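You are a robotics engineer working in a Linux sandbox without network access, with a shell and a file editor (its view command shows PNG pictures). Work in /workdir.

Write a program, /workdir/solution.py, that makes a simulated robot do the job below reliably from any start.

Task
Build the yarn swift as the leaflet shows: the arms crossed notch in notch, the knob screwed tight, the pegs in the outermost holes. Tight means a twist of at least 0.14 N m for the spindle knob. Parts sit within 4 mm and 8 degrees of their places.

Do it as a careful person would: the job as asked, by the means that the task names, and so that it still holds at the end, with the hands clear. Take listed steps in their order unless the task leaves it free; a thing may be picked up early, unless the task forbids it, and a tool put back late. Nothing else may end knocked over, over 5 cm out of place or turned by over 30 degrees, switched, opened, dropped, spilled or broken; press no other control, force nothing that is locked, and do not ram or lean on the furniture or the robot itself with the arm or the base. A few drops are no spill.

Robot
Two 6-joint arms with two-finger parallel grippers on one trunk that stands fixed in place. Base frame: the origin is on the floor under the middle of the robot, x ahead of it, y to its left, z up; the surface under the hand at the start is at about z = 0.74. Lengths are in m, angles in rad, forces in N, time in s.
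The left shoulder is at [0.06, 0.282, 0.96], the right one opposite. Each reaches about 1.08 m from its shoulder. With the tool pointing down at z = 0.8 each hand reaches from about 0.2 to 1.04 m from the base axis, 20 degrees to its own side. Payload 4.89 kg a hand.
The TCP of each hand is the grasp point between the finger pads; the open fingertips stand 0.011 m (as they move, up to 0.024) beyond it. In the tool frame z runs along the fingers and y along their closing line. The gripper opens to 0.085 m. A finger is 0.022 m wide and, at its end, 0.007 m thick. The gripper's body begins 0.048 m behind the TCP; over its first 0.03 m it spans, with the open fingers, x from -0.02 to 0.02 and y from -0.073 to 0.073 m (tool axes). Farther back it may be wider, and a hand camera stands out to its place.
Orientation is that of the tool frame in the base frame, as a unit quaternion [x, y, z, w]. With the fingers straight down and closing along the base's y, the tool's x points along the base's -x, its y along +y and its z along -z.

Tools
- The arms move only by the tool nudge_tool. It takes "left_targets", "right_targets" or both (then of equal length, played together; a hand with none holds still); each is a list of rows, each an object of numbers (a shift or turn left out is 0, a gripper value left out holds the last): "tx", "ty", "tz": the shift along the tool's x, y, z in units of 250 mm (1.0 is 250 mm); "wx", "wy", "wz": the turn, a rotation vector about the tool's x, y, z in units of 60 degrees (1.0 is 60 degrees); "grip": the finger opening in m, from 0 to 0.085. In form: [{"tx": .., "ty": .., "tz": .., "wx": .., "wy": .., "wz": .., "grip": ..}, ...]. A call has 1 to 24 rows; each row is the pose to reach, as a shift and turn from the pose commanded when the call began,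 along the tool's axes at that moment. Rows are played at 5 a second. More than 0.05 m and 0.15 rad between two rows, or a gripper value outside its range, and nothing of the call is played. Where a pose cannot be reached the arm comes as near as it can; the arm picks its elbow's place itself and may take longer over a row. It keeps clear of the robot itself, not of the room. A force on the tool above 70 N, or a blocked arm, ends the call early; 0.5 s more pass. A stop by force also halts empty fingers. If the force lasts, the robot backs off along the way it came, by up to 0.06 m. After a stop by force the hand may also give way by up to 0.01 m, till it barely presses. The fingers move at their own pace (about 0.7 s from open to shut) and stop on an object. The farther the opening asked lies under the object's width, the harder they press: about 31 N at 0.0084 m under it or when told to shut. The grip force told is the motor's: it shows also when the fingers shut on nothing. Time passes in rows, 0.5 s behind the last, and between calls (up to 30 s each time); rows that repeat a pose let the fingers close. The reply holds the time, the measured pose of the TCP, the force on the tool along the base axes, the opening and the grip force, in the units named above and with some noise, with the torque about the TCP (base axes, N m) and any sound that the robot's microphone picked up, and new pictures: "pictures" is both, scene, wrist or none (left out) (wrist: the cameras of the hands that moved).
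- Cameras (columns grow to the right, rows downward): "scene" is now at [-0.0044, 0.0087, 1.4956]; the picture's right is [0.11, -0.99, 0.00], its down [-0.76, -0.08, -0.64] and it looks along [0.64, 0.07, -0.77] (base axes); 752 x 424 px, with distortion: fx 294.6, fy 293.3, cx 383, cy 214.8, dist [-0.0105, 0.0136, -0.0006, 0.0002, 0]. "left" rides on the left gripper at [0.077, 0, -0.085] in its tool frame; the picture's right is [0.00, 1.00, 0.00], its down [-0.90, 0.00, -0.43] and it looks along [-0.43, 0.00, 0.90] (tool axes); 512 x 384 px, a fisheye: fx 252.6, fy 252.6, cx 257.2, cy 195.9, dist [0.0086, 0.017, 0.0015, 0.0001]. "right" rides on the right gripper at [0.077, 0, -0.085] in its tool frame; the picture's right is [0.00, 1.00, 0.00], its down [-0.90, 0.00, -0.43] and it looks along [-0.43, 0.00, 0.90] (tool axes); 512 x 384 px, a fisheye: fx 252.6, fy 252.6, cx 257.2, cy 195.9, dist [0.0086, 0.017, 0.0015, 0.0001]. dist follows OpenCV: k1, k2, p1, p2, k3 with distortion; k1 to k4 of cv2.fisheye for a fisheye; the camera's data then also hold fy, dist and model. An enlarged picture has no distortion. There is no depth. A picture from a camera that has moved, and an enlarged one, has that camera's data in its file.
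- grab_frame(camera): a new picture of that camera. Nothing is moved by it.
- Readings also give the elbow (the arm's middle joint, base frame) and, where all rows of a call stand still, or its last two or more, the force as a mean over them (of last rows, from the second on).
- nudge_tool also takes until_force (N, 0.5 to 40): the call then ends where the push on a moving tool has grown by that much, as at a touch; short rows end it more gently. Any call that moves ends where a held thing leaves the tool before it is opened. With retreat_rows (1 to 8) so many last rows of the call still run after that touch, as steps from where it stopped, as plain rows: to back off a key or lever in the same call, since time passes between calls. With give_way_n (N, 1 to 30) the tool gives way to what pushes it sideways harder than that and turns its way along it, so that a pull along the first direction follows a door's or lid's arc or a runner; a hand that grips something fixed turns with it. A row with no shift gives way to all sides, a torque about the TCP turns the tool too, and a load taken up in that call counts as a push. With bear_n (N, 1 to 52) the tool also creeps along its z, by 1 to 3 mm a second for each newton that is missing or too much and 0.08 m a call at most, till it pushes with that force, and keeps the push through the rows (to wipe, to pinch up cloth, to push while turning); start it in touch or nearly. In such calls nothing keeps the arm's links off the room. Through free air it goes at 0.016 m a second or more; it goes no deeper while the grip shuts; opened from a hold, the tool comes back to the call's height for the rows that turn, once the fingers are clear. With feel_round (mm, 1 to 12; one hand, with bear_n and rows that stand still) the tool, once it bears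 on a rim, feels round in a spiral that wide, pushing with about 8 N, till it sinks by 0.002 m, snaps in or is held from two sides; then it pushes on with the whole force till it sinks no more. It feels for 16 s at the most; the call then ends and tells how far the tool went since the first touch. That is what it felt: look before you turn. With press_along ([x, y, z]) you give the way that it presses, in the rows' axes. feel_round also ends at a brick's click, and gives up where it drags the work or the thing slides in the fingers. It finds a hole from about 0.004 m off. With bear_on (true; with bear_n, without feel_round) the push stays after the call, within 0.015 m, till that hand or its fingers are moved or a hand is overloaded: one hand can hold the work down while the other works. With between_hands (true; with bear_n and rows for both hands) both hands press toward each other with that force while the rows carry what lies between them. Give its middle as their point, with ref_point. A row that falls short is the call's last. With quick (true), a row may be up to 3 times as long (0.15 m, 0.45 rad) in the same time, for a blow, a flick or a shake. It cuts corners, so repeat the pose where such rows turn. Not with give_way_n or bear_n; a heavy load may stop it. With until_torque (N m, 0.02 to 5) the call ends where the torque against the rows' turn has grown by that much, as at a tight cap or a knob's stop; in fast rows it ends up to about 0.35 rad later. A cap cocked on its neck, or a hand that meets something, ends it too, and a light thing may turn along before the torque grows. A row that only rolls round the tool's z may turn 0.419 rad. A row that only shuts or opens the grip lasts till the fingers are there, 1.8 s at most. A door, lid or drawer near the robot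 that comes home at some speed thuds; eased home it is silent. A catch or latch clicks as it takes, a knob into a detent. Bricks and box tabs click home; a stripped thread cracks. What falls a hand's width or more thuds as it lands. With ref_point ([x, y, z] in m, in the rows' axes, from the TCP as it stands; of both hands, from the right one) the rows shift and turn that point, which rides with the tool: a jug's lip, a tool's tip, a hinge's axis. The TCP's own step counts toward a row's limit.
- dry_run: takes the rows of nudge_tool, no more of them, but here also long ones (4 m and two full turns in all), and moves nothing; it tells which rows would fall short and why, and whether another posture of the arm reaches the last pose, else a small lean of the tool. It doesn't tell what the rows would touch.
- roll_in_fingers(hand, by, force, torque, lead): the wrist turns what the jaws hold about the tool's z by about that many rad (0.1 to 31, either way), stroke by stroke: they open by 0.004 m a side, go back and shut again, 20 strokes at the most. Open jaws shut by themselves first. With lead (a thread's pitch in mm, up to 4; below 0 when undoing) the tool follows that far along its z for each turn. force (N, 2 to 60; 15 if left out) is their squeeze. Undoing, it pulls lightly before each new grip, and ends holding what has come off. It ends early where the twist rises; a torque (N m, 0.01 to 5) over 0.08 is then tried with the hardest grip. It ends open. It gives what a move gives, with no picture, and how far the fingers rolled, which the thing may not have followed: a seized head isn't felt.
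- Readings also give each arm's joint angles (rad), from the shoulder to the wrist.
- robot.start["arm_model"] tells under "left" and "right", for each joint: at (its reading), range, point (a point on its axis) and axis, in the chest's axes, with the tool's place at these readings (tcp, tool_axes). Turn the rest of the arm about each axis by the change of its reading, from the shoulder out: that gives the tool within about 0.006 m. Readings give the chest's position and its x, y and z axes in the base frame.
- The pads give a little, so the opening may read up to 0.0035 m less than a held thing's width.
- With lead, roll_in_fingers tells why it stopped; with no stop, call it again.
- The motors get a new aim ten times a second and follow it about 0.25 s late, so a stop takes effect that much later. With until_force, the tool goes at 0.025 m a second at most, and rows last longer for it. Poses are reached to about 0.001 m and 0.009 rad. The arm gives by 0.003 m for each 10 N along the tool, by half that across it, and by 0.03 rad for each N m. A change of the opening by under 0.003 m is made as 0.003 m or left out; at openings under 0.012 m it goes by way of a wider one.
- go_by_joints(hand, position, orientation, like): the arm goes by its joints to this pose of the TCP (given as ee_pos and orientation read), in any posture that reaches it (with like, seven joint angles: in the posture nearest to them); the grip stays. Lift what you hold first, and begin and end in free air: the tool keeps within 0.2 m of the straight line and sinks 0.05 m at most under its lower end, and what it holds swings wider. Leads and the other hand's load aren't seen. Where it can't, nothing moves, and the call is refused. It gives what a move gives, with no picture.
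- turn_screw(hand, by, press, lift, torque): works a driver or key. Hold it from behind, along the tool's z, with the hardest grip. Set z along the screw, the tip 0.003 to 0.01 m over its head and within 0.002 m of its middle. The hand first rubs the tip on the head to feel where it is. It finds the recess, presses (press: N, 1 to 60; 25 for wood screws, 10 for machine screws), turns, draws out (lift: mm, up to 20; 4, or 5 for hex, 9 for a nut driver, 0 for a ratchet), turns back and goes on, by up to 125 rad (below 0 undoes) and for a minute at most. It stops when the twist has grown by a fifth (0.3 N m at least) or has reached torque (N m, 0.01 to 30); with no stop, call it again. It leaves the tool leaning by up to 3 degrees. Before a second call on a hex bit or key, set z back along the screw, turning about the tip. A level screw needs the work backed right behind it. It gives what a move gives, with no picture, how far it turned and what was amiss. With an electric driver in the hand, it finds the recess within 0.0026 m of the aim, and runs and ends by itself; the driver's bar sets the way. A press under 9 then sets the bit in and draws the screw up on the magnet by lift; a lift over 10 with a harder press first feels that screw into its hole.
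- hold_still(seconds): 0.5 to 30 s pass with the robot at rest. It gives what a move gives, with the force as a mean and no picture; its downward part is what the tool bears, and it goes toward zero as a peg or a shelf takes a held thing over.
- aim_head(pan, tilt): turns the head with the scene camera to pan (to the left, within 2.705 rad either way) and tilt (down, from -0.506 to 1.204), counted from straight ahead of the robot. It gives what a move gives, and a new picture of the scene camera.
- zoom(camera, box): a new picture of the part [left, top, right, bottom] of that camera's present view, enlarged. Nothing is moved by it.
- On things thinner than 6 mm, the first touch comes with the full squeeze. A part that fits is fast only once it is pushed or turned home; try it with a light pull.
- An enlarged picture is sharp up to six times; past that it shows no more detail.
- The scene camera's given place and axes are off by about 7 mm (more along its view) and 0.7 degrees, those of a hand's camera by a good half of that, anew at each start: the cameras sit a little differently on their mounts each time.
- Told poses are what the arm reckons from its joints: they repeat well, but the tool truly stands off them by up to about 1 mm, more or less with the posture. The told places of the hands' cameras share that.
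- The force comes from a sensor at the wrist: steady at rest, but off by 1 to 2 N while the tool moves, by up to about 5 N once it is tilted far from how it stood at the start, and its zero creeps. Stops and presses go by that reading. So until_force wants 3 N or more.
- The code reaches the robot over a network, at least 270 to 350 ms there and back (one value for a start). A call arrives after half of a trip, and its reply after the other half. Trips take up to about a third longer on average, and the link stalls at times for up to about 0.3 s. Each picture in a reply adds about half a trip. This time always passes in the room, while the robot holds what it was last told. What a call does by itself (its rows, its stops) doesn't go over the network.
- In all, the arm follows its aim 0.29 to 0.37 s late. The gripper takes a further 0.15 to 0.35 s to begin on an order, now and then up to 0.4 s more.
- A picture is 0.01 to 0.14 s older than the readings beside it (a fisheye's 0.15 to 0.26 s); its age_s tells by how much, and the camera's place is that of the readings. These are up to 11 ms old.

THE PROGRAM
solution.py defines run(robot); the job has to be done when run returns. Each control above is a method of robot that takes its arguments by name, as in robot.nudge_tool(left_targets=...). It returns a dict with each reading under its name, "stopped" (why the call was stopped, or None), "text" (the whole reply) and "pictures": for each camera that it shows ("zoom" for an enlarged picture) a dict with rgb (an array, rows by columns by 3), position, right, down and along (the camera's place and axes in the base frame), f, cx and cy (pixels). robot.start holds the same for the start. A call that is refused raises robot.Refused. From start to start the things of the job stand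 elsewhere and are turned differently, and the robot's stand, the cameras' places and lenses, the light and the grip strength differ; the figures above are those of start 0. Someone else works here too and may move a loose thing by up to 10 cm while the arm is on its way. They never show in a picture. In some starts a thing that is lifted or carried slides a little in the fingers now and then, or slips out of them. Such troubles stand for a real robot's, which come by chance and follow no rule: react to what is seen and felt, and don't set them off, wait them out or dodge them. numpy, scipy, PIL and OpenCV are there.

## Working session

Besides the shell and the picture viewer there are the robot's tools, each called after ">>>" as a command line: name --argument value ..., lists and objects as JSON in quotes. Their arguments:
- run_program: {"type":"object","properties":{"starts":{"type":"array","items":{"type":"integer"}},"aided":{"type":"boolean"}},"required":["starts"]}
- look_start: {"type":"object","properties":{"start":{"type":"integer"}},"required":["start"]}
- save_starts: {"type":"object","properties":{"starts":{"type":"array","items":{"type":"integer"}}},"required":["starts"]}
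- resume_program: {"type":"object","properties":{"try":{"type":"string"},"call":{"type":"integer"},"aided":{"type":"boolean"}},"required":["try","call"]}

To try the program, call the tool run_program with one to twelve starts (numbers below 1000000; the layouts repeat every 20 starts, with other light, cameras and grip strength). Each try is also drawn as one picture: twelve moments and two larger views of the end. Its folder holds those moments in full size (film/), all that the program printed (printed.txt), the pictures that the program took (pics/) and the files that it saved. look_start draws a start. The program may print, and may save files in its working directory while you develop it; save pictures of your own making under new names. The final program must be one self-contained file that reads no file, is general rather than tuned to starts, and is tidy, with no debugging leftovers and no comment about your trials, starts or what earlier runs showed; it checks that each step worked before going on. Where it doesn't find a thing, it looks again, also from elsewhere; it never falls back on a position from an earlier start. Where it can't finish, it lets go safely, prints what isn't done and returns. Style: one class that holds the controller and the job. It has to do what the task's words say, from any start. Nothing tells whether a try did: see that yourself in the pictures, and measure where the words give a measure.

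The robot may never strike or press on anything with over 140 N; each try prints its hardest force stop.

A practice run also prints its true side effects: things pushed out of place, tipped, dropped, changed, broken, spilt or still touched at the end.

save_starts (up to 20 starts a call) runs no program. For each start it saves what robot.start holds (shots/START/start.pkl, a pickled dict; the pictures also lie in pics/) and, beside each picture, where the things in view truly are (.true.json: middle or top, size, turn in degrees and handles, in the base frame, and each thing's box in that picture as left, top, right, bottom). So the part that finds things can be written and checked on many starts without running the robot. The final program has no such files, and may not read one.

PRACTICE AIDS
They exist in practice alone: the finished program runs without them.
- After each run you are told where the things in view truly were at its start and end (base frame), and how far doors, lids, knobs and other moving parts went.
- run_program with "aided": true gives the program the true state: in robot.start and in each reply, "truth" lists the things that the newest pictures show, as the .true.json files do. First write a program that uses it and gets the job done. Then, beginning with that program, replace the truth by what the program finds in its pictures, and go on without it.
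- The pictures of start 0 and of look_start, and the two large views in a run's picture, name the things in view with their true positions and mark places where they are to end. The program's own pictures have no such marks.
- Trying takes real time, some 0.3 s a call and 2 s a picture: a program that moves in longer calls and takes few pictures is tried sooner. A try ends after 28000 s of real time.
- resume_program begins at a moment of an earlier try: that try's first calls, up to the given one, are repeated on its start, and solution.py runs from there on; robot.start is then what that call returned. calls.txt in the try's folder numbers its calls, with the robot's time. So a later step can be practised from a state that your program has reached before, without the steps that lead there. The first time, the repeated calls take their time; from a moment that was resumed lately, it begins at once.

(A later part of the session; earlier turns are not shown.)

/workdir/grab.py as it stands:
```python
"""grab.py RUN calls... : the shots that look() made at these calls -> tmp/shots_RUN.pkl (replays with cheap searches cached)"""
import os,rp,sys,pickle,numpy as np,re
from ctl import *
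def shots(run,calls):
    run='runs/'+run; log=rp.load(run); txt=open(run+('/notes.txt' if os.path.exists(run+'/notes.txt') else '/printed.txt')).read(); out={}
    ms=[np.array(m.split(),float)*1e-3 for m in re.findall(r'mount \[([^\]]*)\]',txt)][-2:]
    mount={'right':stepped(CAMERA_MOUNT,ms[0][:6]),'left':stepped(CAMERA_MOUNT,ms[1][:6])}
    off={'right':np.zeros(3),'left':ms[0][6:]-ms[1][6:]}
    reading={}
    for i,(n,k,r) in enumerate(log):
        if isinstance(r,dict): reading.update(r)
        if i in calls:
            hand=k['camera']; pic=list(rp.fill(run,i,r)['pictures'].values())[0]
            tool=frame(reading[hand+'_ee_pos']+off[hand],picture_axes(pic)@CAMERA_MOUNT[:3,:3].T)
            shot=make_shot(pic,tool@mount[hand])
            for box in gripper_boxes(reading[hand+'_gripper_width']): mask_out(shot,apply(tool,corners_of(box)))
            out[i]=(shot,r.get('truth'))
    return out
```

```bash
cd /workdir; sed -n 790,1101p ctl.py; cat shim.py; cat stress.py; cat t34.py; cat t31.py
```

```text
            lying = kind in ARMS or abs(pose[2, 2]) < 0.7
            if lying and room(grasp, others) < MM and apart(pose[:3, 3], self.foot) > 0.05:
                self.shove(hand, kind, found, others)
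            raise
        self.loose = loose

    def hold_out(self):
        """Holds a toppled part out between the arms with the hand level, which turns it upright by a quarter."""
        hand, kind = self.held[:2]

        def holding(roll, tilt):
            rotation = pointing_down(bearing(hand, MEETING_POINT), tilt) @ turn(roll * UP)
            return frame(MEETING_POINT - rotation @ middle_of(kind, self.held.grip), rotation)

        roll = max((np.pi / 2, -np.pi / 2, 0), key=lambda roll: round((holding(roll, np.pi / 2) @ self.held.grip)[2, 2]))
        self.travel(hand, holding(roll, 0))
        self.check_grip(self.look(hand, body(kind, self.tool(hand) @ self.held.grip), 0.018))
        self.move(hand, holding(roll, np.pi / 2))

    def hand_over(self, end):
        """Takes the part that one hand holds out from above with the other one."""
        giver, kind, grip, _ = self.held
        taker, pose, opening = OTHER[giver], self.tool(giver) @ grip, self.opening(giver) + SPARE
        others = np.vstack([apply(self.tool(giver), filled(box, 0.005)) for box in hand_boxes(opening)])
        grasp = self.best_grasp(taker, kind, pose, end, others)
        over = raised(grasp.tool, 0.07)
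        self.move(taker, raised(self.aim[taker], over[2, 3] - self.aim[taker][2, 3]))
        self.travel(taker, over, grasp.width + SPARE)
        try:
            grip = self.take(taker, kind, grasp)
        except self.troubles:
            self.move(taker, over)
            raise
        origin = resting(kind, grasp.part[:3, :3], self.foot + [0.09, SIDES[taker] * 0.13, 0])
        self.held, self.hand = Held(taker, kind, grip, origin), taker
        try:
            self.set_grip(giver, opening)
        finally:
            self.move(giver, self.aim[giver] @ frame((0, 0, -0.08)))
        self.park(giver)

    def release(self):
        hand, self.held = self.held.hand, None
        self.set_grip(hand, self.opening(hand) + SPARE + 0.002)
        self.rise(hand)

    def go_through(self, *actions):
        """Does each of the actions, also where one before it has failed."""
        for action in actions:
            try:
                action()
            except self.troubles as trouble:
                print("While clearing the hands: %s" % trouble)

    def resting_place(self):
        """Where the held part may be set down: where it came from, or for an arm the freer of the arms' first places."""
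        _, kind, grip, origin = self.held
        if kind not in ARMS or not self.berths:
            return origin
        others = [thing.pose[:3, 3] for thing in self.loose if thing.kind in ARMS] or [self.foot]
        berth = max(self.berths, key=lambda pose: apart(pose[:3, 3], others[0]))
        along = berth[:3, 0] * np.sign(berth[1, 0])
        rotation = pointing_down(np.arctan2(-along[1], -along[0])) @ grip[:3, :3]
        rotation = swing(rotation[:, 0], along * np.sign(along @ rotation[:, 0])) @ rotation
        return resting(kind, rotation, berth[:3, 3])

    def let_go(self):
        """Sets a part that is still in the hand down, and lifts the hand clear."""
        if self.held:
            (hand, kind, grip, _), origin = self.held, self.resting_place()
            place = origin @ np.linalg.inv(grip)
            self.go_through(partial(self.take_over, hand), partial(self.travel, hand, raised(place, 0.025)))
            depth = max(self.aim[hand][2, 3] - place[2, 3], 0) + 0.002
            self.go_through(partial(self.lower, hand, depth, slow_first=0.01, sway=MM * (kind == "peg")))
            self.loose.append(Loose(kind, origin, 0.0))
        self.go_through(self.release if self.held else partial(self.rise, self.hand))

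    # ---- putting in place

    def seat(self, kind, end=0):
        """Where the part belongs; end counts the ends of the cross, from that of the lower arm on the right."""
        quarter = end if PARTS[kind].count > 1 else kind == "upper arm"
        pose = frame(self.foot + PARTS[kind].level * UP, turn((self.cross + quarter * np.pi / 2) * UP))
        return pose @ frame((ARM_HOLES[-1] * (PARTS[kind].count > 1), 0, 0))

    def target(self, kind, end):
        """What the part goes onto or into: its kind, its pose, and the point of it where the part enters."""
        if kind == "peg":
            return "arm end", raised(self.seat(kind, end), TENON), np.zeros(3)
        if kind == "roller":
            return "peg", self.seat("peg", end), PARTS["peg"].height * UP
        return "tip", frame(self.foot + SPINDLE_HEIGHT * UP), np.zeros(3)

    def holding_at(self, point):
        """The tool pose that holds the part upright at point, and an arm along its seat."""
        hand, kind, grip, _ = self.held
        yaw = heading(self.seat(kind)) if kind in ARMS else bearing(hand, point)
        rotation = swing(pointing_down(yaw) @ grip[:3, 2], UP) @ pointing_down(yaw)
        if kind in ARMS:
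            rotation = turn(wrapped(yaw - heading(rotation @ grip[:3, :3]), np.pi) * UP) @ rotation
        return frame(point - rotation @ grip[:3, 3], rotation)

    def check_grip(self, shot):
        """Finds how the part sits in the fingers now, where it may have slid or swung."""
        hand, kind, grip, _ = self.held
        tool = shot.camera @ np.linalg.inv(self.mount[hand])
        spread = leeway(0.003, 0.003, 0.04, 0.02) if kind in ARMS else leeway(0.002, 0.002, 0.003)
        shifted = (tool @ frame((0, 0, slide), turn([0, angle, 0])) @ grip
                   for slide in (0, 0.005, 0.01) for angle in np.linspace(-0.3, 0.3, 13))
        found = unless_beaten(search(shot, kind, tool @ grip, 0.006, spread)[0],
                              (search(shot, kind, pose, 0.006, spread, 1)[0] for pose in shifted))
        note("in hand", kind, found, "change", step_between(grip, np.linalg.inv(tool) @ found.pose) * 1e3, "open", self.opening(hand))
        if found.support < 0.4:
            raise RuntimeError("the %s is not seen clearly in the hand" % kind)
        self.held = self.held._replace(grip=np.linalg.inv(tool) @ found.pose)
        mask_out(shot, outline(shot, kind, found.pose)[0])

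    def take_aim(self, end):
        """Holds the part beside its target and sights both in one picture; gives the point where it enters."""
        hand, kind = self.held[:2]
        target_kind, target, mouth = self.target(kind, end)
        beyond = turn(bearing(hand, target[:3, 3]) * UP)[:, 0] * (0.006 + PARTS[kind].width * 0.3)
        aside = self.seat(kind)[:3, 1] * 0.03 if kind in ARMS else beyond
        point = apply(target, mouth) + 0.02 * UP + aside
        for _ in range(3):
            self.travel(hand, self.holding_at(point))
            both = np.vstack([body(kind, self.tool(hand) @ self.held.grip), apply(target, mouth)])
            shot = self.look(hand, both, 0.018)
            self.check_grip(shot)
            if np.linalg.norm(step_between(self.aim[hand], self.holding_at(point))[3:]) < 0.08:
                break
        found = search(shot, target_kind, target, 0.008,
                       leeway(0.004, 0.0003, 0.02 * (target_kind == "peg"), 0.02 * (target_kind == "arm end")))[0]
        note("target", target_kind, found, (apply(found.pose, mouth) - apply(target, mouth)) * 1e3)
        if found.support < 0.45:
            raise RuntimeError("the place for the %s is not where it was" % kind)
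        if target_kind != "tip":
            self.cross += wrapped(np.arctan2(*(found.pose[:3, 3] - self.foot)[1::-1]) - heading(target))
        elif kind == "upper arm":
            lower = fit([shot], "lower arm", self.seat("lower arm"), leeway(0.001, 0.001, 0.01, 0.05))
            note("lower", lower)
            if lower.support > 0.4:
                self.cross = heading(lower.pose)
                mouth = np.clip((lower.pose - found.pose)[:3, 3] * [0.7, 0.7, 0], -0.6 * MM, 0.6 * MM)
        return apply(found.pose, mouth)

    def home(self, level):
        """Whether the held part has come down far enough to be let go."""
        hand, kind, grip, _ = self.held
        note("inserted", (apply(self.tool(hand), grip[:3, 3])[2] - level) * 1e3, self.reading[hand + "_ft_force"], self.tool(hand)[:3, 3] * 1e3)
        return apply(self.tool(hand), grip[:3, 3])[2] < level + PARTS[kind].slack

    def insert(self, end):
        """Lowers the part onto its place, a little too far: the cross gives way, so only a stop tells of a miss."""
        hand, kind = self.held[:2]
        force = 10.0 if kind in ("column", "ring", "collar", "knob") else 5.0
        for attempt in range(5):
            point, level = self.take_aim(end) + 0.003 * UP, self.seat(kind, end)[2, 3]
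            self.move(hand, self.holding_at(point))
            sway = min(0.8 + attempt * 0.3, 1.5) * MM * (kind == "peg")
            self.lower(hand, point[2] - level + 0.003, 0.009, 0.008, force, sway)
            for radius in () if kind == "peg" else (1.2, 1.5, 1.8):
                if not self.home(level):
                    self.jiggle(hand, radius * MM)
            if self.home(level):
                return
        raise RuntimeError("the %s does not go home" % kind)

    def sight_on(self, kind, seat):
        """The part as a picture shows it in this place or a little above it; None if it isn't there."""
        hand = self.hand
        if apart(self.aim[hand][:3, 3], seat[:3, 3]) > 0.05 or self.aim[hand][2, 3] > seat[2, 3] + 0.16:
            hand = self.hand_for(seat[:3, 3])
            self.view_from(hand, frame(seat[:3, 3] + (PARTS[kind].height + 0.05) * UP, pointing_down()))
        shot = self.look(hand, body(kind, seat), 0.015)
        spread = leeway(0.001, 0.003, 0.02, 0.05) if kind in ARMS else leeway(0.002, 0.003, 0.02)
        found = best_of(search(shot, kind, raised(seat, rise), 0.004, spread)[0] for rise in (0, 0.005, 0.01))
        note("sits", kind, found, (found.pose[:3, 3] - seat[:3, 3]) * 1e3)
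        return Loose(kind, *found) if found.support > 0.45 else None

    def sits(self, thing, seat):
        return thing is not None and abs(thing.pose[2, 3] - seat[2, 3]) < 0.003

    def find_swift(self):
        """Looks again where the foot stands and how the cross is turned."""
        shot = self.look(self.look_down_on(self.foot))
        found = unless_beaten(fit([shot], "foot", frame(self.foot), leeway(0.003, 0.0003)),
                              search(shot, "foot", frame(self.foot), 0.13, leeway(0.1, 0.0003)))
        note("foot", found)
        if found.support > 0.35 and apart(found.pose[:3, 3], self.foot) > 0.002:
            self.foot = found.pose[:3, 3]
        if not self.wanted("lower arm"):
            kind, period = ("lower arm", np.pi) if self.wanted("upper arm") else ("upper arm", np.pi / 2)
            seat = self.seat(kind)
            found = best_of(fit([shot], kind, seat @ frame(rotation=turn(yaw * UP)), leeway(0.002, 0.002, 0, 0.05))
                            for yaw in np.radians(np.arange(-90, 90, 2)))
            note("cross", found)
            if found.support > 0.45:
                self.cross += wrapped(heading(found.pose) - heading(seat), period)

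    def put_on(self, kind, end=0, side=0):
        """Brings a part to its place and sees it sit there; after any trouble it looks again and begins anew."""
        there = None
        for _ in range(10):
            offered = False
            try:
                self.pick(there or self.locate(kind, side), end)
                while self.held.grip[2, 2] > -0.7:
                    self.hold_out()
                    self.hand_over(end)
                offered = True
                self.insert(end)
                self.release()
            except self.troubles as trouble:
                print("Trouble with the %s: %s" % (kind, trouble))
                note("TROUBLE")
                self.let_go()
                self.find_swift()
            there = self.sight_on(kind, self.seat(kind, end)) if offered or there else None
            if there:
                self.loose = [thing for thing in self.loose
                              if thing.kind != kind or apart(thing.pose[:3, 3], there.pose[:3, 3]) > 0.05]
            if self.sits(there, self.seat(kind, end)):
                self.cross = heading(there.pose) if kind == "lower arm" else self.cross
                self.placed.append((kind, end))
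                return
        raise RuntimeError("the %s could not be put on" % kind)

    def twist(self, hand):
        """Twists the knob on by hand, little by little; gives the greatest twist that it stood."""
        rest, greatest = self.reading[hand + "_torque"][2], 0.0
        self.set_grip(hand, 0)
        for _ in range(12):
            self.play(hand, np.outer([0.01, 0.02, 0.02, 0.02], [0, 0, 0, 0, 0, 1]))
            greatest = max(greatest, self.reading[hand + "_torque"][2] - rest)
            note("twist", self.reading[hand + "_torque"][2] - rest)
            if greatest >= TWIST_AIM:
                break
        self.set_grip(hand, PARTS["knob"].width + SPARE)
        return greatest

    def tighten(self):
        hand, part = self.hand, PARTS["knob"]
        for _ in range(6):
            self.travel(hand, raised(grasp_pose("knob", self.seat("knob"), 0), 0.04), part.width + SPARE)
            shot = self.look(hand, body("knob", self.seat("knob")), 0.015)
            knob = best_of(fit([shot], "knob", frame(self.foot + level * UP), leeway(0.002, 0.002, 0.02))
                           for level in np.linspace(KNOB_HOME, part.level, 4))
            note("knob", knob)
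            if knob.support < 0.45:
                raise RuntimeError("the knob is not on the spindle")
            grasp = grasp_pose("knob", frame(knob.pose[:3, 3]), 0)
            self.move(hand, raised(grasp, 0.025))
            self.lower(hand, 0.025)
            for _ in range(3):
                reply = self.call("roll_in_fingers", hand=hand, by=24.0, force=15.0, torque=TWIST_AIM, lead=THREAD_LEAD)
                self.aim[hand] = self.tool(hand)
                level = knob.pose[2, 3] + self.aim[hand][2, 3] - grasp[2, 3] - self.foot[2]
                note("rolled", level * 1e3, reply["stopped"])
                if reply["stopped"] or level < KNOB_HOME - MM:
                    break
            tight = self.twist(hand) >= TWIST_LEAST
            self.rise(hand)
            home = frame(self.foot + KNOB_HOME * UP)
            if tight and self.sits(self.sight_on("knob", home), home):
                return
        raise RuntimeError("the knob does not get tight")

    # ---- the job

    def prepare(self):
        for attempt in range(3):
            try:
                self.get_bearings()
                break
            except RuntimeError as trouble:
                if attempt == 2:
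                    raise
                print("Looking again: %s" % trouble)
        self.take_stock()

    def put_on_ends(self, kind):
        """Serves the four ends of the cross, first the two that suit the working hand, each pair from its side."""
        self.find_swift()
        side = SIDES[self.hand]
        across = side * np.array([0.3 * np.sign(self.foot[1]), 1, 0])
        for index, end in enumerate(sorted(range(4), key=lambda end: -across @ self.seat(kind, end)[:3, 3])):
            self.put_on(kind, end, side if index < 2 else -side)

    def steps(self):
        steps = [("finding the parts", self.prepare)]
        steps += [(kind, partial(self.put_on, kind)) for kind, part in PARTS.items() if part.count == 1]
        steps += [("tightening the knob", self.tighten)]
        return steps + [(kind + "s", partial(self.put_on_ends, kind)) for kind in ("peg", "roller")]

    def build(self):
        steps = self.steps()
        try:
            while steps:
                steps[0][1]()
                steps.pop(0)
        except (*self.troubles, LookupError) as trouble:
            print("Stopped: %s. Not done: %s." % (trouble, ", ".join(name for name, _ in steps)))
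        else:
            print("The swift is built.")
        self.go_through(self.let_go, *(partial(self.park, hand) for hand in SIDES))


def run(robot):
    SwiftBuilder(robot).build()
#END
def note(*a): pass


# ---- development recorder
import pickle as _pickle, time as _time
np.set_printoptions(precision=2, suppress=True, linewidth=170)
_count = [0]
def note(*a):
    def f(x):
        if isinstance(x, Sighting):
            return "<%s ax %s h %.1f s %.2f>" % (x.pose[:3, 3] * 1e3, x.pose[:2, 2] * 1e3, np.degrees(heading(x.pose)), x.support)
        return x
    with open("notes.txt", "a") as _f: _print("#%d" % _count[0], *map(f, a), file=_f)
_print = print
def print(*a):
    _print(*a); note(*a)
class _Recorder:
    def __init__(self, robot):
        self._robot, self.start, self.Refused = robot, robot.start, robot.Refused
        self.log = [("start", {}, self._slim(robot.start))]
    def _slim(self, r):
        r = dict(r)
        r["pictures"] = {k: {a: b for a, b in p.items() if a != "rgb"} for k, p in r.get("pictures", {}).items()}
        return r
    def __getattr__(self, name):
        def call(**k):
            try:
                r = getattr(self._robot, name)(**k)
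            except self.Refused as e:
                note("REFUSED", name, e); self.log.append((name, k, str(e))); raise
            _count[0] += 1
            self.log.append((name, k, self._slim(r)))
            extra = [l for l in r["text"].split("\n") if not l.startswith(("time_s", "left_", "right_", "chest", "head pan", "left joints", "right joints"))]
            extra = [l for l in extra if "f, cx and cy of its own" not in l and "changed by as much as was asked" not in l and l.strip() and not l.startswith("taken")]
            if extra: note("TEXT", name, " | ".join(extra))
            return r
        return call
_run = run
def run(robot):
    rec = _Recorder(robot); t = _time.time()
    try:
        _run(rec)
    finally:
        _pickle.dump(rec.log, open("log.pkl", "wb"))
        print("real", round(_time.time() - t), "cpu", round(_time.process_time()))
# practice only: lets chosen parts fall on their first way, to exercise the recovery
_pick = SwiftBuilder.pick
_seen = {}
def _stress_pick(self, thing, end):
    if not _seen:
        _seen["rng"] = rng = np.random.default_rng(int(abs(self.foot[0] * 1e6 + self.foot[1] * 1e7)))
        _seen["plan"] = _plan(rng)
        note("PLAN", _seen["plan"])
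    _pick(self, thing, end)
    hand, kind = self.held[:2]
    key = (kind, PARTS[kind].count - self.wanted(kind))
    if key in _seen["plan"]:
        _seen["plan"].remove(key)
        rng = _seen["rng"]
        share = rng.uniform(0.1, 0.8) * (rng.random() < 0.35)
        if share:
            self.rise(hand)
            goal = self.aim[hand].copy()
            goal[:2, 3] += share * (self.seat(kind, end)[:2, 3] - goal[:2, 3])
        else:
            goal = raised(self.aim[hand], rng.uniform(0.06, 0.11))
        goal = stepped(goal, np.r_[0, 0, 0, rng.normal(0, 0.04, 2), 0])
        self.move(hand, leaned(hand, goal))
        note("DROP", kind, share, goal[:3, 3] * 1e3)
        self.set_grip(hand, self.opening(hand) + 0.012)
        self.set_grip(hand, 0)
        self.set_grip(hand, 0)
SwiftBuilder.pick = _stress_pick
_patches = SwiftBuilder.patches
def _few(self):
    points = _patches(self)
    if not _seen: return points
    return sorted(points, key=lambda p: apart(p, self.aim[self.hand][:3, 3]))[:7]
SwiftBuilder.patches = _few
def _plan(rng):
    singles = ["column", "ring", "lower arm", "upper arm", "collar", "knob"]
    return [(str(k), 0) for k in rng.choice(singles, 2, replace=False, p=[.1, .15, .15, .15, .2, .25])] + [("peg", int(rng.integers(4))), ("roller", int(rng.integers(4)))]
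import grab,time,sys,rp,re,dbg,pickle
from ctl import *
np.set_printoptions(precision=0,suppress=True)
P=r'<\[([^\]]*)\] ax \[([^\]]*)\] h \S+ s (\S+)>'
ims=[];keep=[]
for s in (0,11,14,16):
    run='021_start%d'%s; txt=open('runs/'+run+'/notes.txt').read(); log=rp.load('runs/'+run)
    c0=int(re.search(r'#(\d+) DROP peg',txt)[1])
    calls=[i for i in range(c0,len(log)) if log[i][0]=='zoom']
    m=[m for m in re.finditer(r'#(\d+)   checked peg '+P,txt) if float(m[4])>0.7][-1]
    S=grab.shots(run,calls+[int(m[1])]); ref=tint(S[int(m[1])][0],'peg',frame(np.array(m[2].split(),float)*1e-3))
    b=SwiftBuilder.__new__(SwiftBuilder); b.tints={'peg':ref}; n=0
    for c in calls:
        shot,truth=S[c]; t=[t for t in truth if t['name']=='swift peg' and t['tilt']>8]
        if not t: continue
        mid=np.array(t[0]['centre']); px=project(shot,mid); tilt=np.radians(t[0]['tilt'])
        if not (40<px[0]<shot.rgb.shape[1]-40 and 40<px[1]<shot.rgb.shape[0]-40): continue
        best=None
        for yaw in np.arange(0,6.28,0.06):
            R=turn(yaw*UP)@turn([tilt,0,0]); p=frame(mid-R@[0,0,0.044],R)
            sc=scan(shot._replace(field=shot.field*shot.free[...,None]),'peg',p,np.stack(np.meshgrid(*[np.arange(-2,2.1,0.5)*MM]*2,[0]),-1).reshape(-1,3)).max()
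            if best is None or sc>best[0]: best=(sc,p)
        f=fit([shot],'peg',best[1],leeway(0.002,0.002,0.02,0.03))
        print(run,c,mid*1e3,t[0]['tilt'],'pix %.2f'%(pixel_size(shot,f.pose)*1e3),'scan %.2f support %.2f both %.2f credit %.2f tint %.2f'%(best[0],f.support,both_ways(shot,'peg',f.pose),b.credit(shot,'peg',f.pose),np.linalg.norm(tint(shot,'peg',f.pose)-ref)))
        keep.append((run,c,tuple(shot),f.pose,ref))
        n+=1
        if n<=4:
            r=int(0.06/pixel_size(shot,f.pose)); k=max(1,round(150/r)); im=dbg.overlay(shot,[('peg',f.pose)],k); x,y=(px*k).astype(int); r*=k
            im=cv2.resize(np.pad(im,((r,r),(r,r),(0,0)))[y:y+2*r,x:x+2*r],(300,300),interpolation=cv2.INTER_AREA); cv2.putText(im,'%d/%d'%(s,c),(5,18),0,.6,(255,255,0),2); ims.append(im)
dbg.sheet(ims,'tmp/a.png',4); pickle.dump(keep,open('tmp/pegs.pkl','wb'))
import grab,time,sys,rp,re
import ctl
from ctl import *
np.set_printoptions(precision=0,suppress=True)
cases={'a':(('019_start5','collar',[153,155,157]),('019_start7','peg',[261,310,324]),('019_start10','peg',[]),('019_start2','column',[])),'b':(('019_start9','knob',[194]),('019_start2','knob',[202,207]),('019_start7','column',[]),('019_start10','roller',[]),('019_start0','roller',[]))}[sys.argv[1]]
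P=r'<\[([^\]]*)\] ax \[([^\]]*)\] h \S+ s (\S+)>'
for run,kind,calls in cases:
    txt=open('runs/'+run+'/printed.txt').read(); log=rp.load('runs/'+run)
    if not calls:
        c=int(re.search(r'#(\d+)   toppled '+kind,txt)[1]); calls=[max(i for i in range(c) if log[i][0]=='zoom' and log[i-1][0]=='nudge_tool')]
    m=[m for m in re.finditer(r'#(\d+)   checked %s \S+ '%kind+P,txt) if float(m[4])>0.7][0]
    S=grab.shots(run,calls+[int(m[1])])
    b=SwiftBuilder.__new__(SwiftBuilder); b.tints={kind:tint(S[int(m[1])][0],kind,frame(np.array(m[2].split(),float)*1e-3))}
    for c in calls:
        shot,truth=S[c]; t=[t for t in truth if kind in t['name'] and t['tilt']>5]
        p=log[c-1][2][log[c][1]['camera']+'_ee_pos']
        centre=np.array([p[0]-0.017,p[1],0.74]); t0=time.time()
        Q=toppled_poses(kind,centre+TRAY_FLOOR*UP)
        hints=[Sighting(pose,b.credit(shot,kind,pose)) for prior in Q for pose,_ in search(shot,kind,prior,PATCH,leeway(1,0.004,0.06,0.1),5)]
        print(run,c,kind,len(Q),'%.0fs'%(time.time()-t0),[(x['centre'],x['tilt']) for x in t])
        seen=[]
        for h in sorted(hints,key=lambda h:-h.support):
            m=middle_of(kind,h.pose)
            if all(apart(m,o)>0.012 for o in seen):
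                seen.append(m); print('    ',m*1e3,'tilt %.0f'%np.degrees(np.arccos(h.pose[2,2])),'%.2f'%h.support,end='')
            if len(seen)==4: break
        print()
```

```bash
cd /workdir; time python3 t34.py; cat grab.py; cat dbg.py
```

```text
021_start0 259 [679. -23. 749.] 94 pix 0.95 scan 0.26 support 0.24 both 0.22 credit 0.22 tint 0.06
021_start0 260 [679. -23. 749.] 94 pix 0.29 scan 0.25 support 0.33 both 0.29 credit 0.25 tint 0.15
021_start0 277 [679. -23. 749.] 94 pix 0.64 scan 0.13 support 0.08 both 0.00 credit -0.16 tint 0.55
021_start0 302 [679. -23. 749.] 94 pix 0.94 scan 0.25 support 0.12 both 0.12 credit 0.11 tint 0.11
021_start0 305 [679. -23. 749.] 94 pix 0.29 scan 0.25 support 0.34 both 0.29 credit 0.26 tint 0.15
021_start0 306 [679. -23. 749.] 94 pix 0.29 scan 0.25 support 0.33 both 0.29 credit 0.26 tint 0.13
021_start0 308 [679. -23. 749.] 94 pix 0.89 scan 0.26 support 0.29 both 0.29 credit 0.28 tint 0.11
021_start0 309 [679. -23. 749.] 94 pix 0.28 scan 0.21 support 0.26 both 0.25 credit 0.24 tint 0.12
021_start0 310 [679. -23. 749.] 94 pix 0.28 scan 0.20 support 0.23 both 0.23 credit 0.22 tint 0.11
021_start0 316 [679. -23. 749.] 94 pix 0.83 scan 0.25 support 0.28 both 0.29 credit 0.29 tint 0.06
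021_start0 317 [679. -23. 749.] 94 pix 0.34 scan 0.36 support 0.40 both 0.39 credit 0.39 tint 0.08
021_start0 318 [679. -23. 749.] 94 pix 0.33 scan 0.32 support 0.35 both 0.34 credit 0.34 tint 0.06
021_start0 320 [679. -23. 749.] 94 pix 0.86 scan 0.30 support 0.36 both 0.36 credit 0.32 tint 0.15
021_start11 306 [535. 178. 749.] 94 pix 0.81 scan 0.52 support 0.50 both 0.49 credit 0.49 tint 0.07
021_start11 307 [535. 178. 749.] 94 pix 0.30 scan 0.51 support 0.57 both 0.55 credit 0.47 tint 0.21
021_start11 309 [535. 178. 749.] 94 pix 0.32 scan 0.53 support 0.58 both 0.56 credit 0.47 tint 0.22
021_start11 311 [535. 178. 749.] 94 pix 0.86 scan 0.42 support 0.59 both 0.53 credit 0.38 tint 0.27
021_start11 314 [535. 178. 749.] 94 pix 0.86 scan 0.40 support 0.42 both 0.42 credit 0.42 tint 0.05
021_start11 315 [535. 178. 749.] 94 pix 0.27 scan 0.53 support 0.63 both 0.57 credit 0.55 tint 0.13
021_start11 319 [535. 178. 749.] 94 pix 0.18 scan 0.62 support 0.69 both 0.66 credit 0.66 tint 0.05
021_start11 329 [538. 181. 748.] 93 pix 0.79 scan 0.39 support 0.40 both 0.41 credit 0.41 tint 0.09
021_start11 331 [538. 181. 748.] 93 pix 0.25 scan 0.42 support 0.60 both 0.55 credit 0.53 tint 0.13
021_start11 333 [538. 181. 748.] 93 pix 0.82 scan 0.47 support 0.58 both 0.58 credit 0.57 tint 0.10
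021_start11 334 [538. 181. 748.] 93 pix 0.32 scan 0.54 support 0.48 both 0.47 credit 0.27 tint 0.30
021_start11 335 [538. 181. 748.] 93 pix 0.29 scan 0.54 support 0.44 both 0.43 credit 0.38 tint 0.17
021_start11 337 [538. 181. 748.] 93 pix 0.32 scan 0.52 support 0.42 both 0.41 credit 0.36 tint 0.17
021_start11 340 [538. 181. 748.] 93 pix 0.88 scan 0.41 support 0.39 both 0.39 credit 0.39 tint 0.05
021_start11 341 [538. 181. 748.] 93 pix 0.28 scan 0.46 support 0.62 both 0.58 credit 0.57 tint 0.11
021_start11 342 [538. 181. 748.] 93 pix 0.29 scan 0.48 support 0.65 both 0.60 credit 0.59 tint 0.12
021_start11 344 [538. 181. 748.] 93 pix 0.87 scan 0.40 support 0.56 both 0.47 credit 0.35 tint 0.27
021_start11 345 [538. 181. 748.] 93 pix 0.38 scan 0.41 support 0.58 both 0.53 credit 0.45 tint 0.21
021_start14 294 [717. 511. 756.] 104 pix 0.83 scan 0.61 support 0.62 both 0.62 credit 0.57 tint 0.17
021_start14 311 [717. 511. 756.] 104 pix 0.84 scan 0.61 support 0.60 both 0.60 credit 0.55 tint 0.17
021_start14 313 [717. 511. 756.] 104 pix 0.27 scan 0.75 support 0.69 both 0.64 credit 0.64 tint 0.10
021_start16 291 [ 587. -284.  769.] 90 pix 0.73 scan 0.55 support 0.49 both 0.48 credit 0.15 tint 0.57
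021_start16 308 [ 587. -284.  769.] 90 pix 0.74 scan 0.52 support 0.49 both 0.50 credit 0.19 tint 0.55
021_start16 346 [ 587. -284.  769.] 90 pix 0.74 scan 0.51 support 0.47 both 0.47 credit 0.15 tint 0.55
021_start16 348 [ 587. -284.  769.] 90 pix 0.73 scan 0.52 support 0.54 both 0.54 credit 0.28 tint 0.48
021_start16 349 [ 587. -284.  769.] 90 pix 0.25 scan 0.55 support 0.35 both 0.34 credit 0.18 tint 0.34
021_start16 351 [ 587. -284.  769.] 90 pix 0.78 scan 0.59 support 0.64 both 0.64 credit 0.37 tint 0.49
021_start16 352 [ 587. -284.  769.] 90 pix 0.39 scan 0.60 support 0.43 both 0.44 credit 0.24 tint 0.37
021_start16 354 [ 587. -284.  769.] 90 pix 0.79 scan 0.51 support 0.61 both 0.58 credit 0.23 tint 0.60
"""grab.py RUN calls... : the shots that look() made at these calls -> tmp/shots_RUN.pkl (replays with cheap searches cached)"""
import os,rp,sys,pickle,numpy as np,re
from ctl import *
def shots(run,calls):
    run='runs/'+run; log=rp.load(run); txt=open(run+('/notes.txt' if os.path.exists(run+'/notes.txt') else '/printed.txt')).read(); out={}
    ms=[np.array(m.split(),float)*1e-3 for m in re.findall(r'mount \[([^\]]*)\]',txt)][-2:]
    mount={'right':stepped(CAMERA_MOUNT,ms[0][:6]),'left':stepped(CAMERA_MOUNT,ms[1][:6])}
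    off={'right':np.zeros(3),'left':ms[0][6:]-ms[1][6:]}
    reading={}
    for i,(n,k,r) in enumerate(log):
        if isinstance(r,dict): reading.update(r)
        if i in calls:
            hand=k['camera']; pic=list(rp.fill(run,i,r)['pictures'].values())[0]
            tool=frame(reading[hand+'_ee_pos']+off[hand],picture_axes(pic)@CAMERA_MOUNT[:3,:3].T)
            shot=make_shot(pic,tool@mount[hand])
            for box in gripper_boxes(reading[hand+'_gripper_width']): mask_out(shot,apply(tool,corners_of(box)))
            out[i]=(shot,r.get('truth'))
    return out
from vis import *
import vis
def overlay(shot, items, k=1):
    im=shot.rgb.copy(); im[shot.free==0]=(im[shot.free==0]*0.6+[0,0,90]).astype(np.uint8)
    im=cv2.resize(im,None,fx=k,fy=k,interpolation=cv2.INTER_CUBIC)
    for kind,pose in items:
        p,t=outline(shot,kind,pose); px,n,u=image_edges(shot,p,t); o,c=nearest_edges(shot,px,n,1.5)
        for q,a,b,us in zip(px,o,c,u):
            if not us: continue
            x,y=((q+.5)*k-.5).round().astype(int)
            im[max(y,0):y+1+(k>1),max(x,0):x+1+(k>1)]=(0,255,0) if abs(a)<1 and b>.4 else (255,0,255)
    return im
def sheet(ims,out,cols,scale=1):
    h=max(i.shape[0] for i in ims);w=max(i.shape[1] for i in ims)
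    M=np.zeros((h*((len(ims)+cols-1)//cols),w*cols,3),np.uint8)
    for k,i in enumerate(ims): M[h*(k//cols):h*(k//cols)+i.shape[0],w*(k%cols):w*(k%cols)+i.shape[1]]=i
    if scale!=1: M=cv2.resize(M,None,fx=scale,fy=scale,interpolation=cv2.INTER_AREA)
    cv2.imwrite(out,M[...,::-1])
def plain(pic):
    A=Rotation.from_matrix(np.array([pic['right'],pic['down'],pic['along']]).T).as_matrix()
    return Shot(pic['rgb'],*edge_maps(pic['rgb']),np.ones(pic['rgb'].shape[:2],np.uint8),frame(pic['position'],A),np.array([pic['f'],pic.get('fy',pic['f'])]),np.array([pic['cx'],pic['cy']]),np.array(pic['dist']) if pic.get('model')=='fisheye' else None)
real	0m12.939s
user	0m12.849s
sys	0m0.328s
```

```bash
cd /workdir; for s in 11 14 16; do echo == $s; awk '/DROP peg/{f=1} f' runs/021_start$s/notes.txt | cut -c1-220 | head -70; done
```

```text
== 11
#296 DROP peg 0.22221493703724393 [ 583.37  378.24 1001.05]
#297 TEXT nudge_tool heard: thud
#298 Trouble with the peg: the peg has left the fingers
#298 TROUBLE
#300   rival <[609.31  86.97 739.86] ax [0. 0.] h -0.0 s 0.37> <[559.76  -5.48 739.88] ax [-0.  0.] h 0.0 s 0.19>
#300 foot <[609.31  86.97 739.86] ax [0. 0.] h -0.0 s 0.37>
#300 cross <[609.52  86.75 815.37] ax [ 0. -0.] h 0.5 s 0.73>
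#307   toppled peg <[494.34 193.94 755.04] ax [ 935.72 -342.98] h 69.9 s 0.49> <[493.34 196.6  762.65] ax [ 875.32 -392.75] h 65.8 s 0.41> [531.86 179.32 750.24]
#308   toppled peg <[501.53 159.52 755.39] ax [-999.73   -5.5 ] h -89.7 s 0.41> <[504.17 161.07 757.69] ax [-999.41    5.81] h -90.3 s 0.33> [460.2  161.33 759.18]
#309   toppled peg <[545.59 193.33 751.1 ] ax [-329.16 -915.18] h -19.8 s 0.36> <[547.74 191.18 745.23] ax [-323.91 -907.25] h -19.7 s 0.29> [533.48 151.26 757.04]
#312   toppled peg <[817.72 157.37 746.41] ax [-494.89   -8.23] h -86.9 s 0.35> <[810.8  155.19 750.24] ax [-300.36   48.4 ] h -91.4 s 0.20> [797.59 157.32 792.15]
#315   toppled peg <[494.96 189.28 750.58] ax [ 874.36 -438.84] h 63.4 s 0.51> <[494.79 193.21 751.61] ax [ 934.11 -351.03] h 69.3 s 0.57> [535.89 177.76 748.75]
#316   toppled peg <[498.66 153.18 778.31] ax [-944.24   43.49] h -92.4 s 0.35> <[495.37 152.68 769.87] ax [-928.31   84.88] h -95.8 s 0.13> [454.52 156.42 753.94]
#316 grasp peg yaw -21.0 tilt 0.0 [8. 5.] [True, True] 12.0
#319 pick peg <[495.6  193.04 748.46] ax [ 934.69 -353.55] h 69.2 s 0.74> [ 0.81 -0.17 -3.15]
#321 touched 5.737880961043773
#323 gripped 0.0 [-1.2, 0.1, 7.2] [ 0.28  0.12 -9.33 -4.69 -5.56 -5.75]
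#324 Trouble with the peg: the fingers did not shut on the peg
#324 TROUBLE
#327   rival <[609.2   86.91 739.86] ax [0. 0.] h -0.0 s 0.37> <[550.54  -7.79 739.88] ax [-0.  0.] h -0.0 s 0.18>
#327 foot <[609.2   86.91 739.86] ax [0. 0.] h -0.0 s 0.37>
#327 cross <[609.76  87.06 814.81] ax [0. 0.] h -89.4 s 0.72>
#330   toppled peg <[500.98 158.91 756.5 ] ax [-999.48    1.74] h -90.1 s 0.41> <[507.34 158.02 741.14] ax [-999.8     0.25] h -90.0 s 0.29> [463.35 158.03 740.26]
#331   toppled peg <[495.98 195.65 755.75] ax [ 938.6  -339.56] h 70.1 s 0.39> <[496.56 195.85 748.87] ax [ 941.44 -334.92] h 70.4 s 0.42> [537.98 181.12 747.15]
#334   checked peg <[491.74 225.6  744.56] ax [0. 0.] h 0.0 s 0.25>
#335   toppled peg <[495.71 196.64 755.1 ] ax [ 941.89 -325.93] h 70.9 s 0.59> <[496.24 194.87 749.3 ] ax [ 942.81 -330.23] h 70.7 s 0.38> [537.72 180.34 747.31]
#336   toppled peg <[501.11 159.79 755.29] ax [-999.68   -5.15] h -89.7 s 0.40> <[500.6  157.41 748.79] ax [-997.34   30.31] h -91.8 s 0.40> [456.72 158.74 751.7 ]
#337   toppled peg <[543.74 191.07 750.93] ax [-327.33 -912.47] h -19.7 s 0.36> <[549.15 191.16 753.56] ax [-324.5  -943.39] h -19.0 s 0.16> [534.88 149.65 756.58]
#338   toppled peg <[683.34 376.27 778.38] ax [ 132.4  -941.35] h 7.9 s 0.36> <[685.44 377.15 777.79] ax [  73.63 -960.69] h 4.1 s 0.00> [688.68 334.88 766.01]
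#341   toppled peg <[496.76 191.53 750.7 ] ax [ 869.31 -440.25] h 63.1 s 0.47> <[497.25 196.1  748.54] ax [ 939.18 -341.15] h 70.0 s 0.54> [538.58 181.09 746.8 ]
#342   toppled peg <[505.65 192.77 746.33] ax [-380.09 -316.07] h -49.7 s 0.38> <[511.08 190.13 741.23] ax [-397.49 -275.75] h -54.3 s 0.24> [493.59 178.   779.74]
#345   toppled peg <[498.21 194.09 755.28] ax [ 940.46 -333.84] h 70.5 s 0.35> <[496.11 196.09 749.14] ax [ 940.94 -328.91] h 70.7 s 0.36> [537.51 181.62 745.61]
#351   checked peg <[642.91 -67.21 743.6 ] ax [-0.  0.] h -0.0 s 0.35>
#352   checked peg <[ 574.73 -112.54  745.33] ax [0. 0.] h 0.0 s 0.12>
#353   checked peg <[488.64  19.64 744.41] ax [0. 0.] h 0.0 s 0.26>
#354   toppled peg <[501.67  16.06 755.19] ax [-999.5    13.72] h -90.8 s 0.40> <[501.57  17.57 751.47] ax [-999.93    7.36] h -90.4 s 0.46> [457.57  17.89 751.08]
#357   toppled peg <[ 531.92 -108.18  756.48] ax [  40.62 -996.62] h 2.3 s 0.39> <[ 527.18 -109.16  767.93] ax [  18.87 -997.34] h 1.1 s 0.22> [ 528.01 -153.04  764.83]
#360   checked peg <[607.23 -53.34 745.54] ax [0. 0.] h 0.0 s 0.30>
#360 Stopped: no loose peg is to be seen. Not done: pegs, rollers.
#361 real 1941 cpu 461
== 14
#288 DROP peg 0.11302771083216559 [ 577.5   446.96 1001.29]
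#289 TEXT nudge_tool heard: thud
#290 Trouble with the peg: the peg has left the fingers
#290 TROUBLE
#292   rival <[609.07  87.3  739.43] ax [0. 0.] h -0.0 s 0.43> <[550.85  -2.33 739.46] ax [-0. -0.] h -0.0 s 0.25>
#292 foot <[609.07  87.3  739.43] ax [0. 0.] h -0.0 s 0.43>
#292 cross <[610.05  87.22 814.74] ax [-0. -0.] h 0.4 s 0.86>
#294 grasp peg yaw 0.0 tilt 0.0 [12.  0.] [True, True] 12.0
#297 pick peg <[554.54 402.45 746.42] ax [0. 0.] h -0.0 s 0.80> [-0.47  0.14  1.32]
#300 gripped 0.012 [0.4, -0.3, -0.1] [-0.49  0.23  0.09 -2.   -6.    0.  ]
#304   rival <[784.38  85.93 852.48] ax [-6.24  0.97] h -15.4 s 0.72> <[784.38  85.93 852.48] ax [-6.24  0.97] h -15.4 s 0.72>
#304 in hand peg <[784.38  85.93 852.48] ax [-6.24  0.97] h -15.4 s 0.72> change [ 0.4   0.04 -0.34  0.02 -0.19  0.  ] open 0.012
#304 target arm end <[774.97  89.17 832.48] ax [-0.  0.] h 0.6 s 0.89> [ 0.31 -0.04  0.03]
#306 inserted -2.7784755918393023 [0.4, -1.3, 1.0] [775.03  88.87 898.22]
#309 sits peg <[775.86  88.65 815.99] ax [-0.31  1.4 ] h 0.4 s 0.80> [ 1.19 -0.52 -0.47]
#312   checked peg <[525.84 502.37 744.14] ax [-0. -0.] h 0.0 s 0.24>
#313   toppled peg <[688.06 495.78 745.71] ax [388.92 278.99] h 122.3 s 0.39> <[690.66 496.54 740.47] ax [359.73 269.2 ] h 122.3 s 0.27> [706.49 508.39 779.78]
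#320   toppled peg <[595.43 349.39 755.69] ax [  15.62 -997.  ] h 0.9 s 0.37> <[595.47 349.14 755.64] ax [  22.83 -993.98] h 1.3 s -0.03> [596.47 305.41 750.92]
#321   toppled peg <[510.69 160.09 755.2 ] ax [-997.53  -22.37] h -88.7 s 0.35> <[503.73 157.99 748.54] ax [-999.25   14.58] h -90.8 s 0.42> [459.76 158.63 750.12]
#329   toppled peg <[371.71  14.44 777.18] ax [949.53   3.36] h 90.2 s 0.35> <[367.77  13.15 760.65] ax [983.99  67.67] h 94.1 s 0.22> [411.07  16.12 753.4 ]
#331 Stopped: no loose peg is to be seen. Not done: pegs, rollers.
#332 real 1762 cpu 328
== 16
#285 DROP peg 0.0 [ 600.89 -337.65  940.42]
#287 Trouble with the peg: the peg has left the fingers
#287 TROUBLE
#289   rival <[642.13  36.86 740.19] ax [0. 0.] h -0.0 s 0.36> <[600.8 -60.4 740.2] ax [0. 0.] h 0.0 s 0.18>
#289 foot <[642.13  36.86 740.19] ax [0. 0.] h -0.0 s 0.36>
#289 cross <[642.92  35.89 815.01] ax [ 0. -0.] h -0.7 s 0.86>
#291 grasp peg yaw 0.0 tilt 0.0 [12.  0.] [True, True] 12.0
#294 pick peg <[ 600.82 -247.37  747.03] ax [0. 0.] h 0.0 s 0.78> [-0.63 -0.66  1.5 ]
#297 gripped 0.0122 [-0.2, -0.3, 0.0] [-0.08 -0.33 -0.17 -2.    2.   -0.  ]
#301   rival <[ 650.04 -125.18  853.11] ax [-3.67 -0.29] h 14.6 s 0.62> <[ 651.25 -124.5   848.11] ax [44.39 11.74] h 14.6 s 0.64>
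#301 in hand peg <[ 650.04 -125.18  853.11] ax [-3.67 -0.29] h 14.6 s 0.62> change [ 0.14 -0.04 -0.12 -0.44 -0.    0.  ] open 0.0122
#301 target arm end <[ 641.94 -129.04  833.2 ] ax [-0. -0.] h -90.5 s 0.85> [ 1.22 -1.05 -0.  ]
#303 inserted -2.8849070015898315 [-0.6, -0.3, 0.3] [ 641.7 -129.6  898.9]
#305 sits peg <[ 641.72 -128.23  817.  ] ax [-1.03  0.35] h -90.3 s 0.69> [-0.22 -0.23 -0.19]
#311 grasp peg yaw 0.0 tilt 0.0 [12.  0.] [True, True] 12.0
#314 pick peg <[610.99 346.69 747.5 ] ax [-0.  0.] h 0.0 s 0.82> [-0.78  0.15  1.01]
#317 gripped 0.0115 [0.2, 0.3, 0.1] [-0.32  0.55 -0.23 -0.    4.   -0.  ]
#321   rival <[487.34  32.92 852.66] ax [-1.75 -3.56] h -28.9 s 0.50> <[487.94  32.76 848.63] ax [ 41.77 -27.95] h -28.9 s 0.60>
#321 in hand peg <[487.34  32.92 852.66] ax [-1.75 -3.56] h -28.9 s 0.50> change [ 0.8   0.32 -0.74 -0.24 -0.13  0.  ] open 0.0115
#321 target arm end <[478.36  37.43 833.18] ax [-0. -0.] h 179.6 s 0.93> [ 0.65 -0.34 -0.01]
#323 inserted -3.1352136579370082 [-0.4, 0.4, 0.1] [477.42  37.64 899.32]
#326 sits peg <[478.52  37.75 817.03] ax [-1.16  0.72] h 179.9 s 0.69> [ 0.81  0.31 -0.16]
#328 grasp peg yaw 0.0 tilt 0.0 [12.  0.] [True, True] 12.0
#331 pick peg <[623.69 435.7  747.04] ax [-0.  0.] h 0.0 s 0.81> [-0.84 -0.6   1.12]
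#334 gripped 0.0122 [0.2, -0.3, 0.0] [ 0.17 -0.16 -0.19  2.   -4.    0.  ]
#338   rival <[818.12  33.85 853.14] ax [-1.31 -0.53] h -18.0 s 0.55> <[818.12  33.85 853.14] ax [-1.31 -0.53] h -18.0 s 0.55>
#338 in hand peg <[818.12  33.85 853.14] ax [-1.31 -0.53] h -18.0 s 0.55> change [ 0.58  0.02 -0.1  -0.54 -0.15  0.  ] open 0.0122
#338 target arm end <[808.11  34.64 833.21] ax [-0. -0.] h -0.3 s 0.96> [ 0.39 -1.93  0.01]
#340 inserted -2.9557431848433735 [0.1, 0.2, 0.5] [807.52  34.44 898.82]
#343 sits peg <[808.2   34.31 816.66] ax [0.79 1.  ] h -0.8 s 0.77> [ 0.51 -0.33 -0.53]
#349   toppled peg <[ 592.29 -271.48  746.53] ax [-182.13  436.99] h -157.1 s 0.39> <[ 593.33 -284.11  757.78] ax [-171.66  572.04] h -161.9 s 0.23> [ 585.78 -258.94  793.07]
#352   toppled peg <[ 541.09 -294.25  756.86] ax [987.72 147.  ] h 98.5 s 0.39> <[ 544.37 -291.45  768.34] ax [988.46 147.05] h 98.5 s 0.45> [ 587.86 -284.97  766.74]
#359   checked peg <[501.09  41.55 745.11] ax [ 0. -0.] h 0.0 s 0.35>
#364 Stopped: no loose peg is to be seen. Not done: pegs, rollers.
#365 real 1889 cpu 378
```

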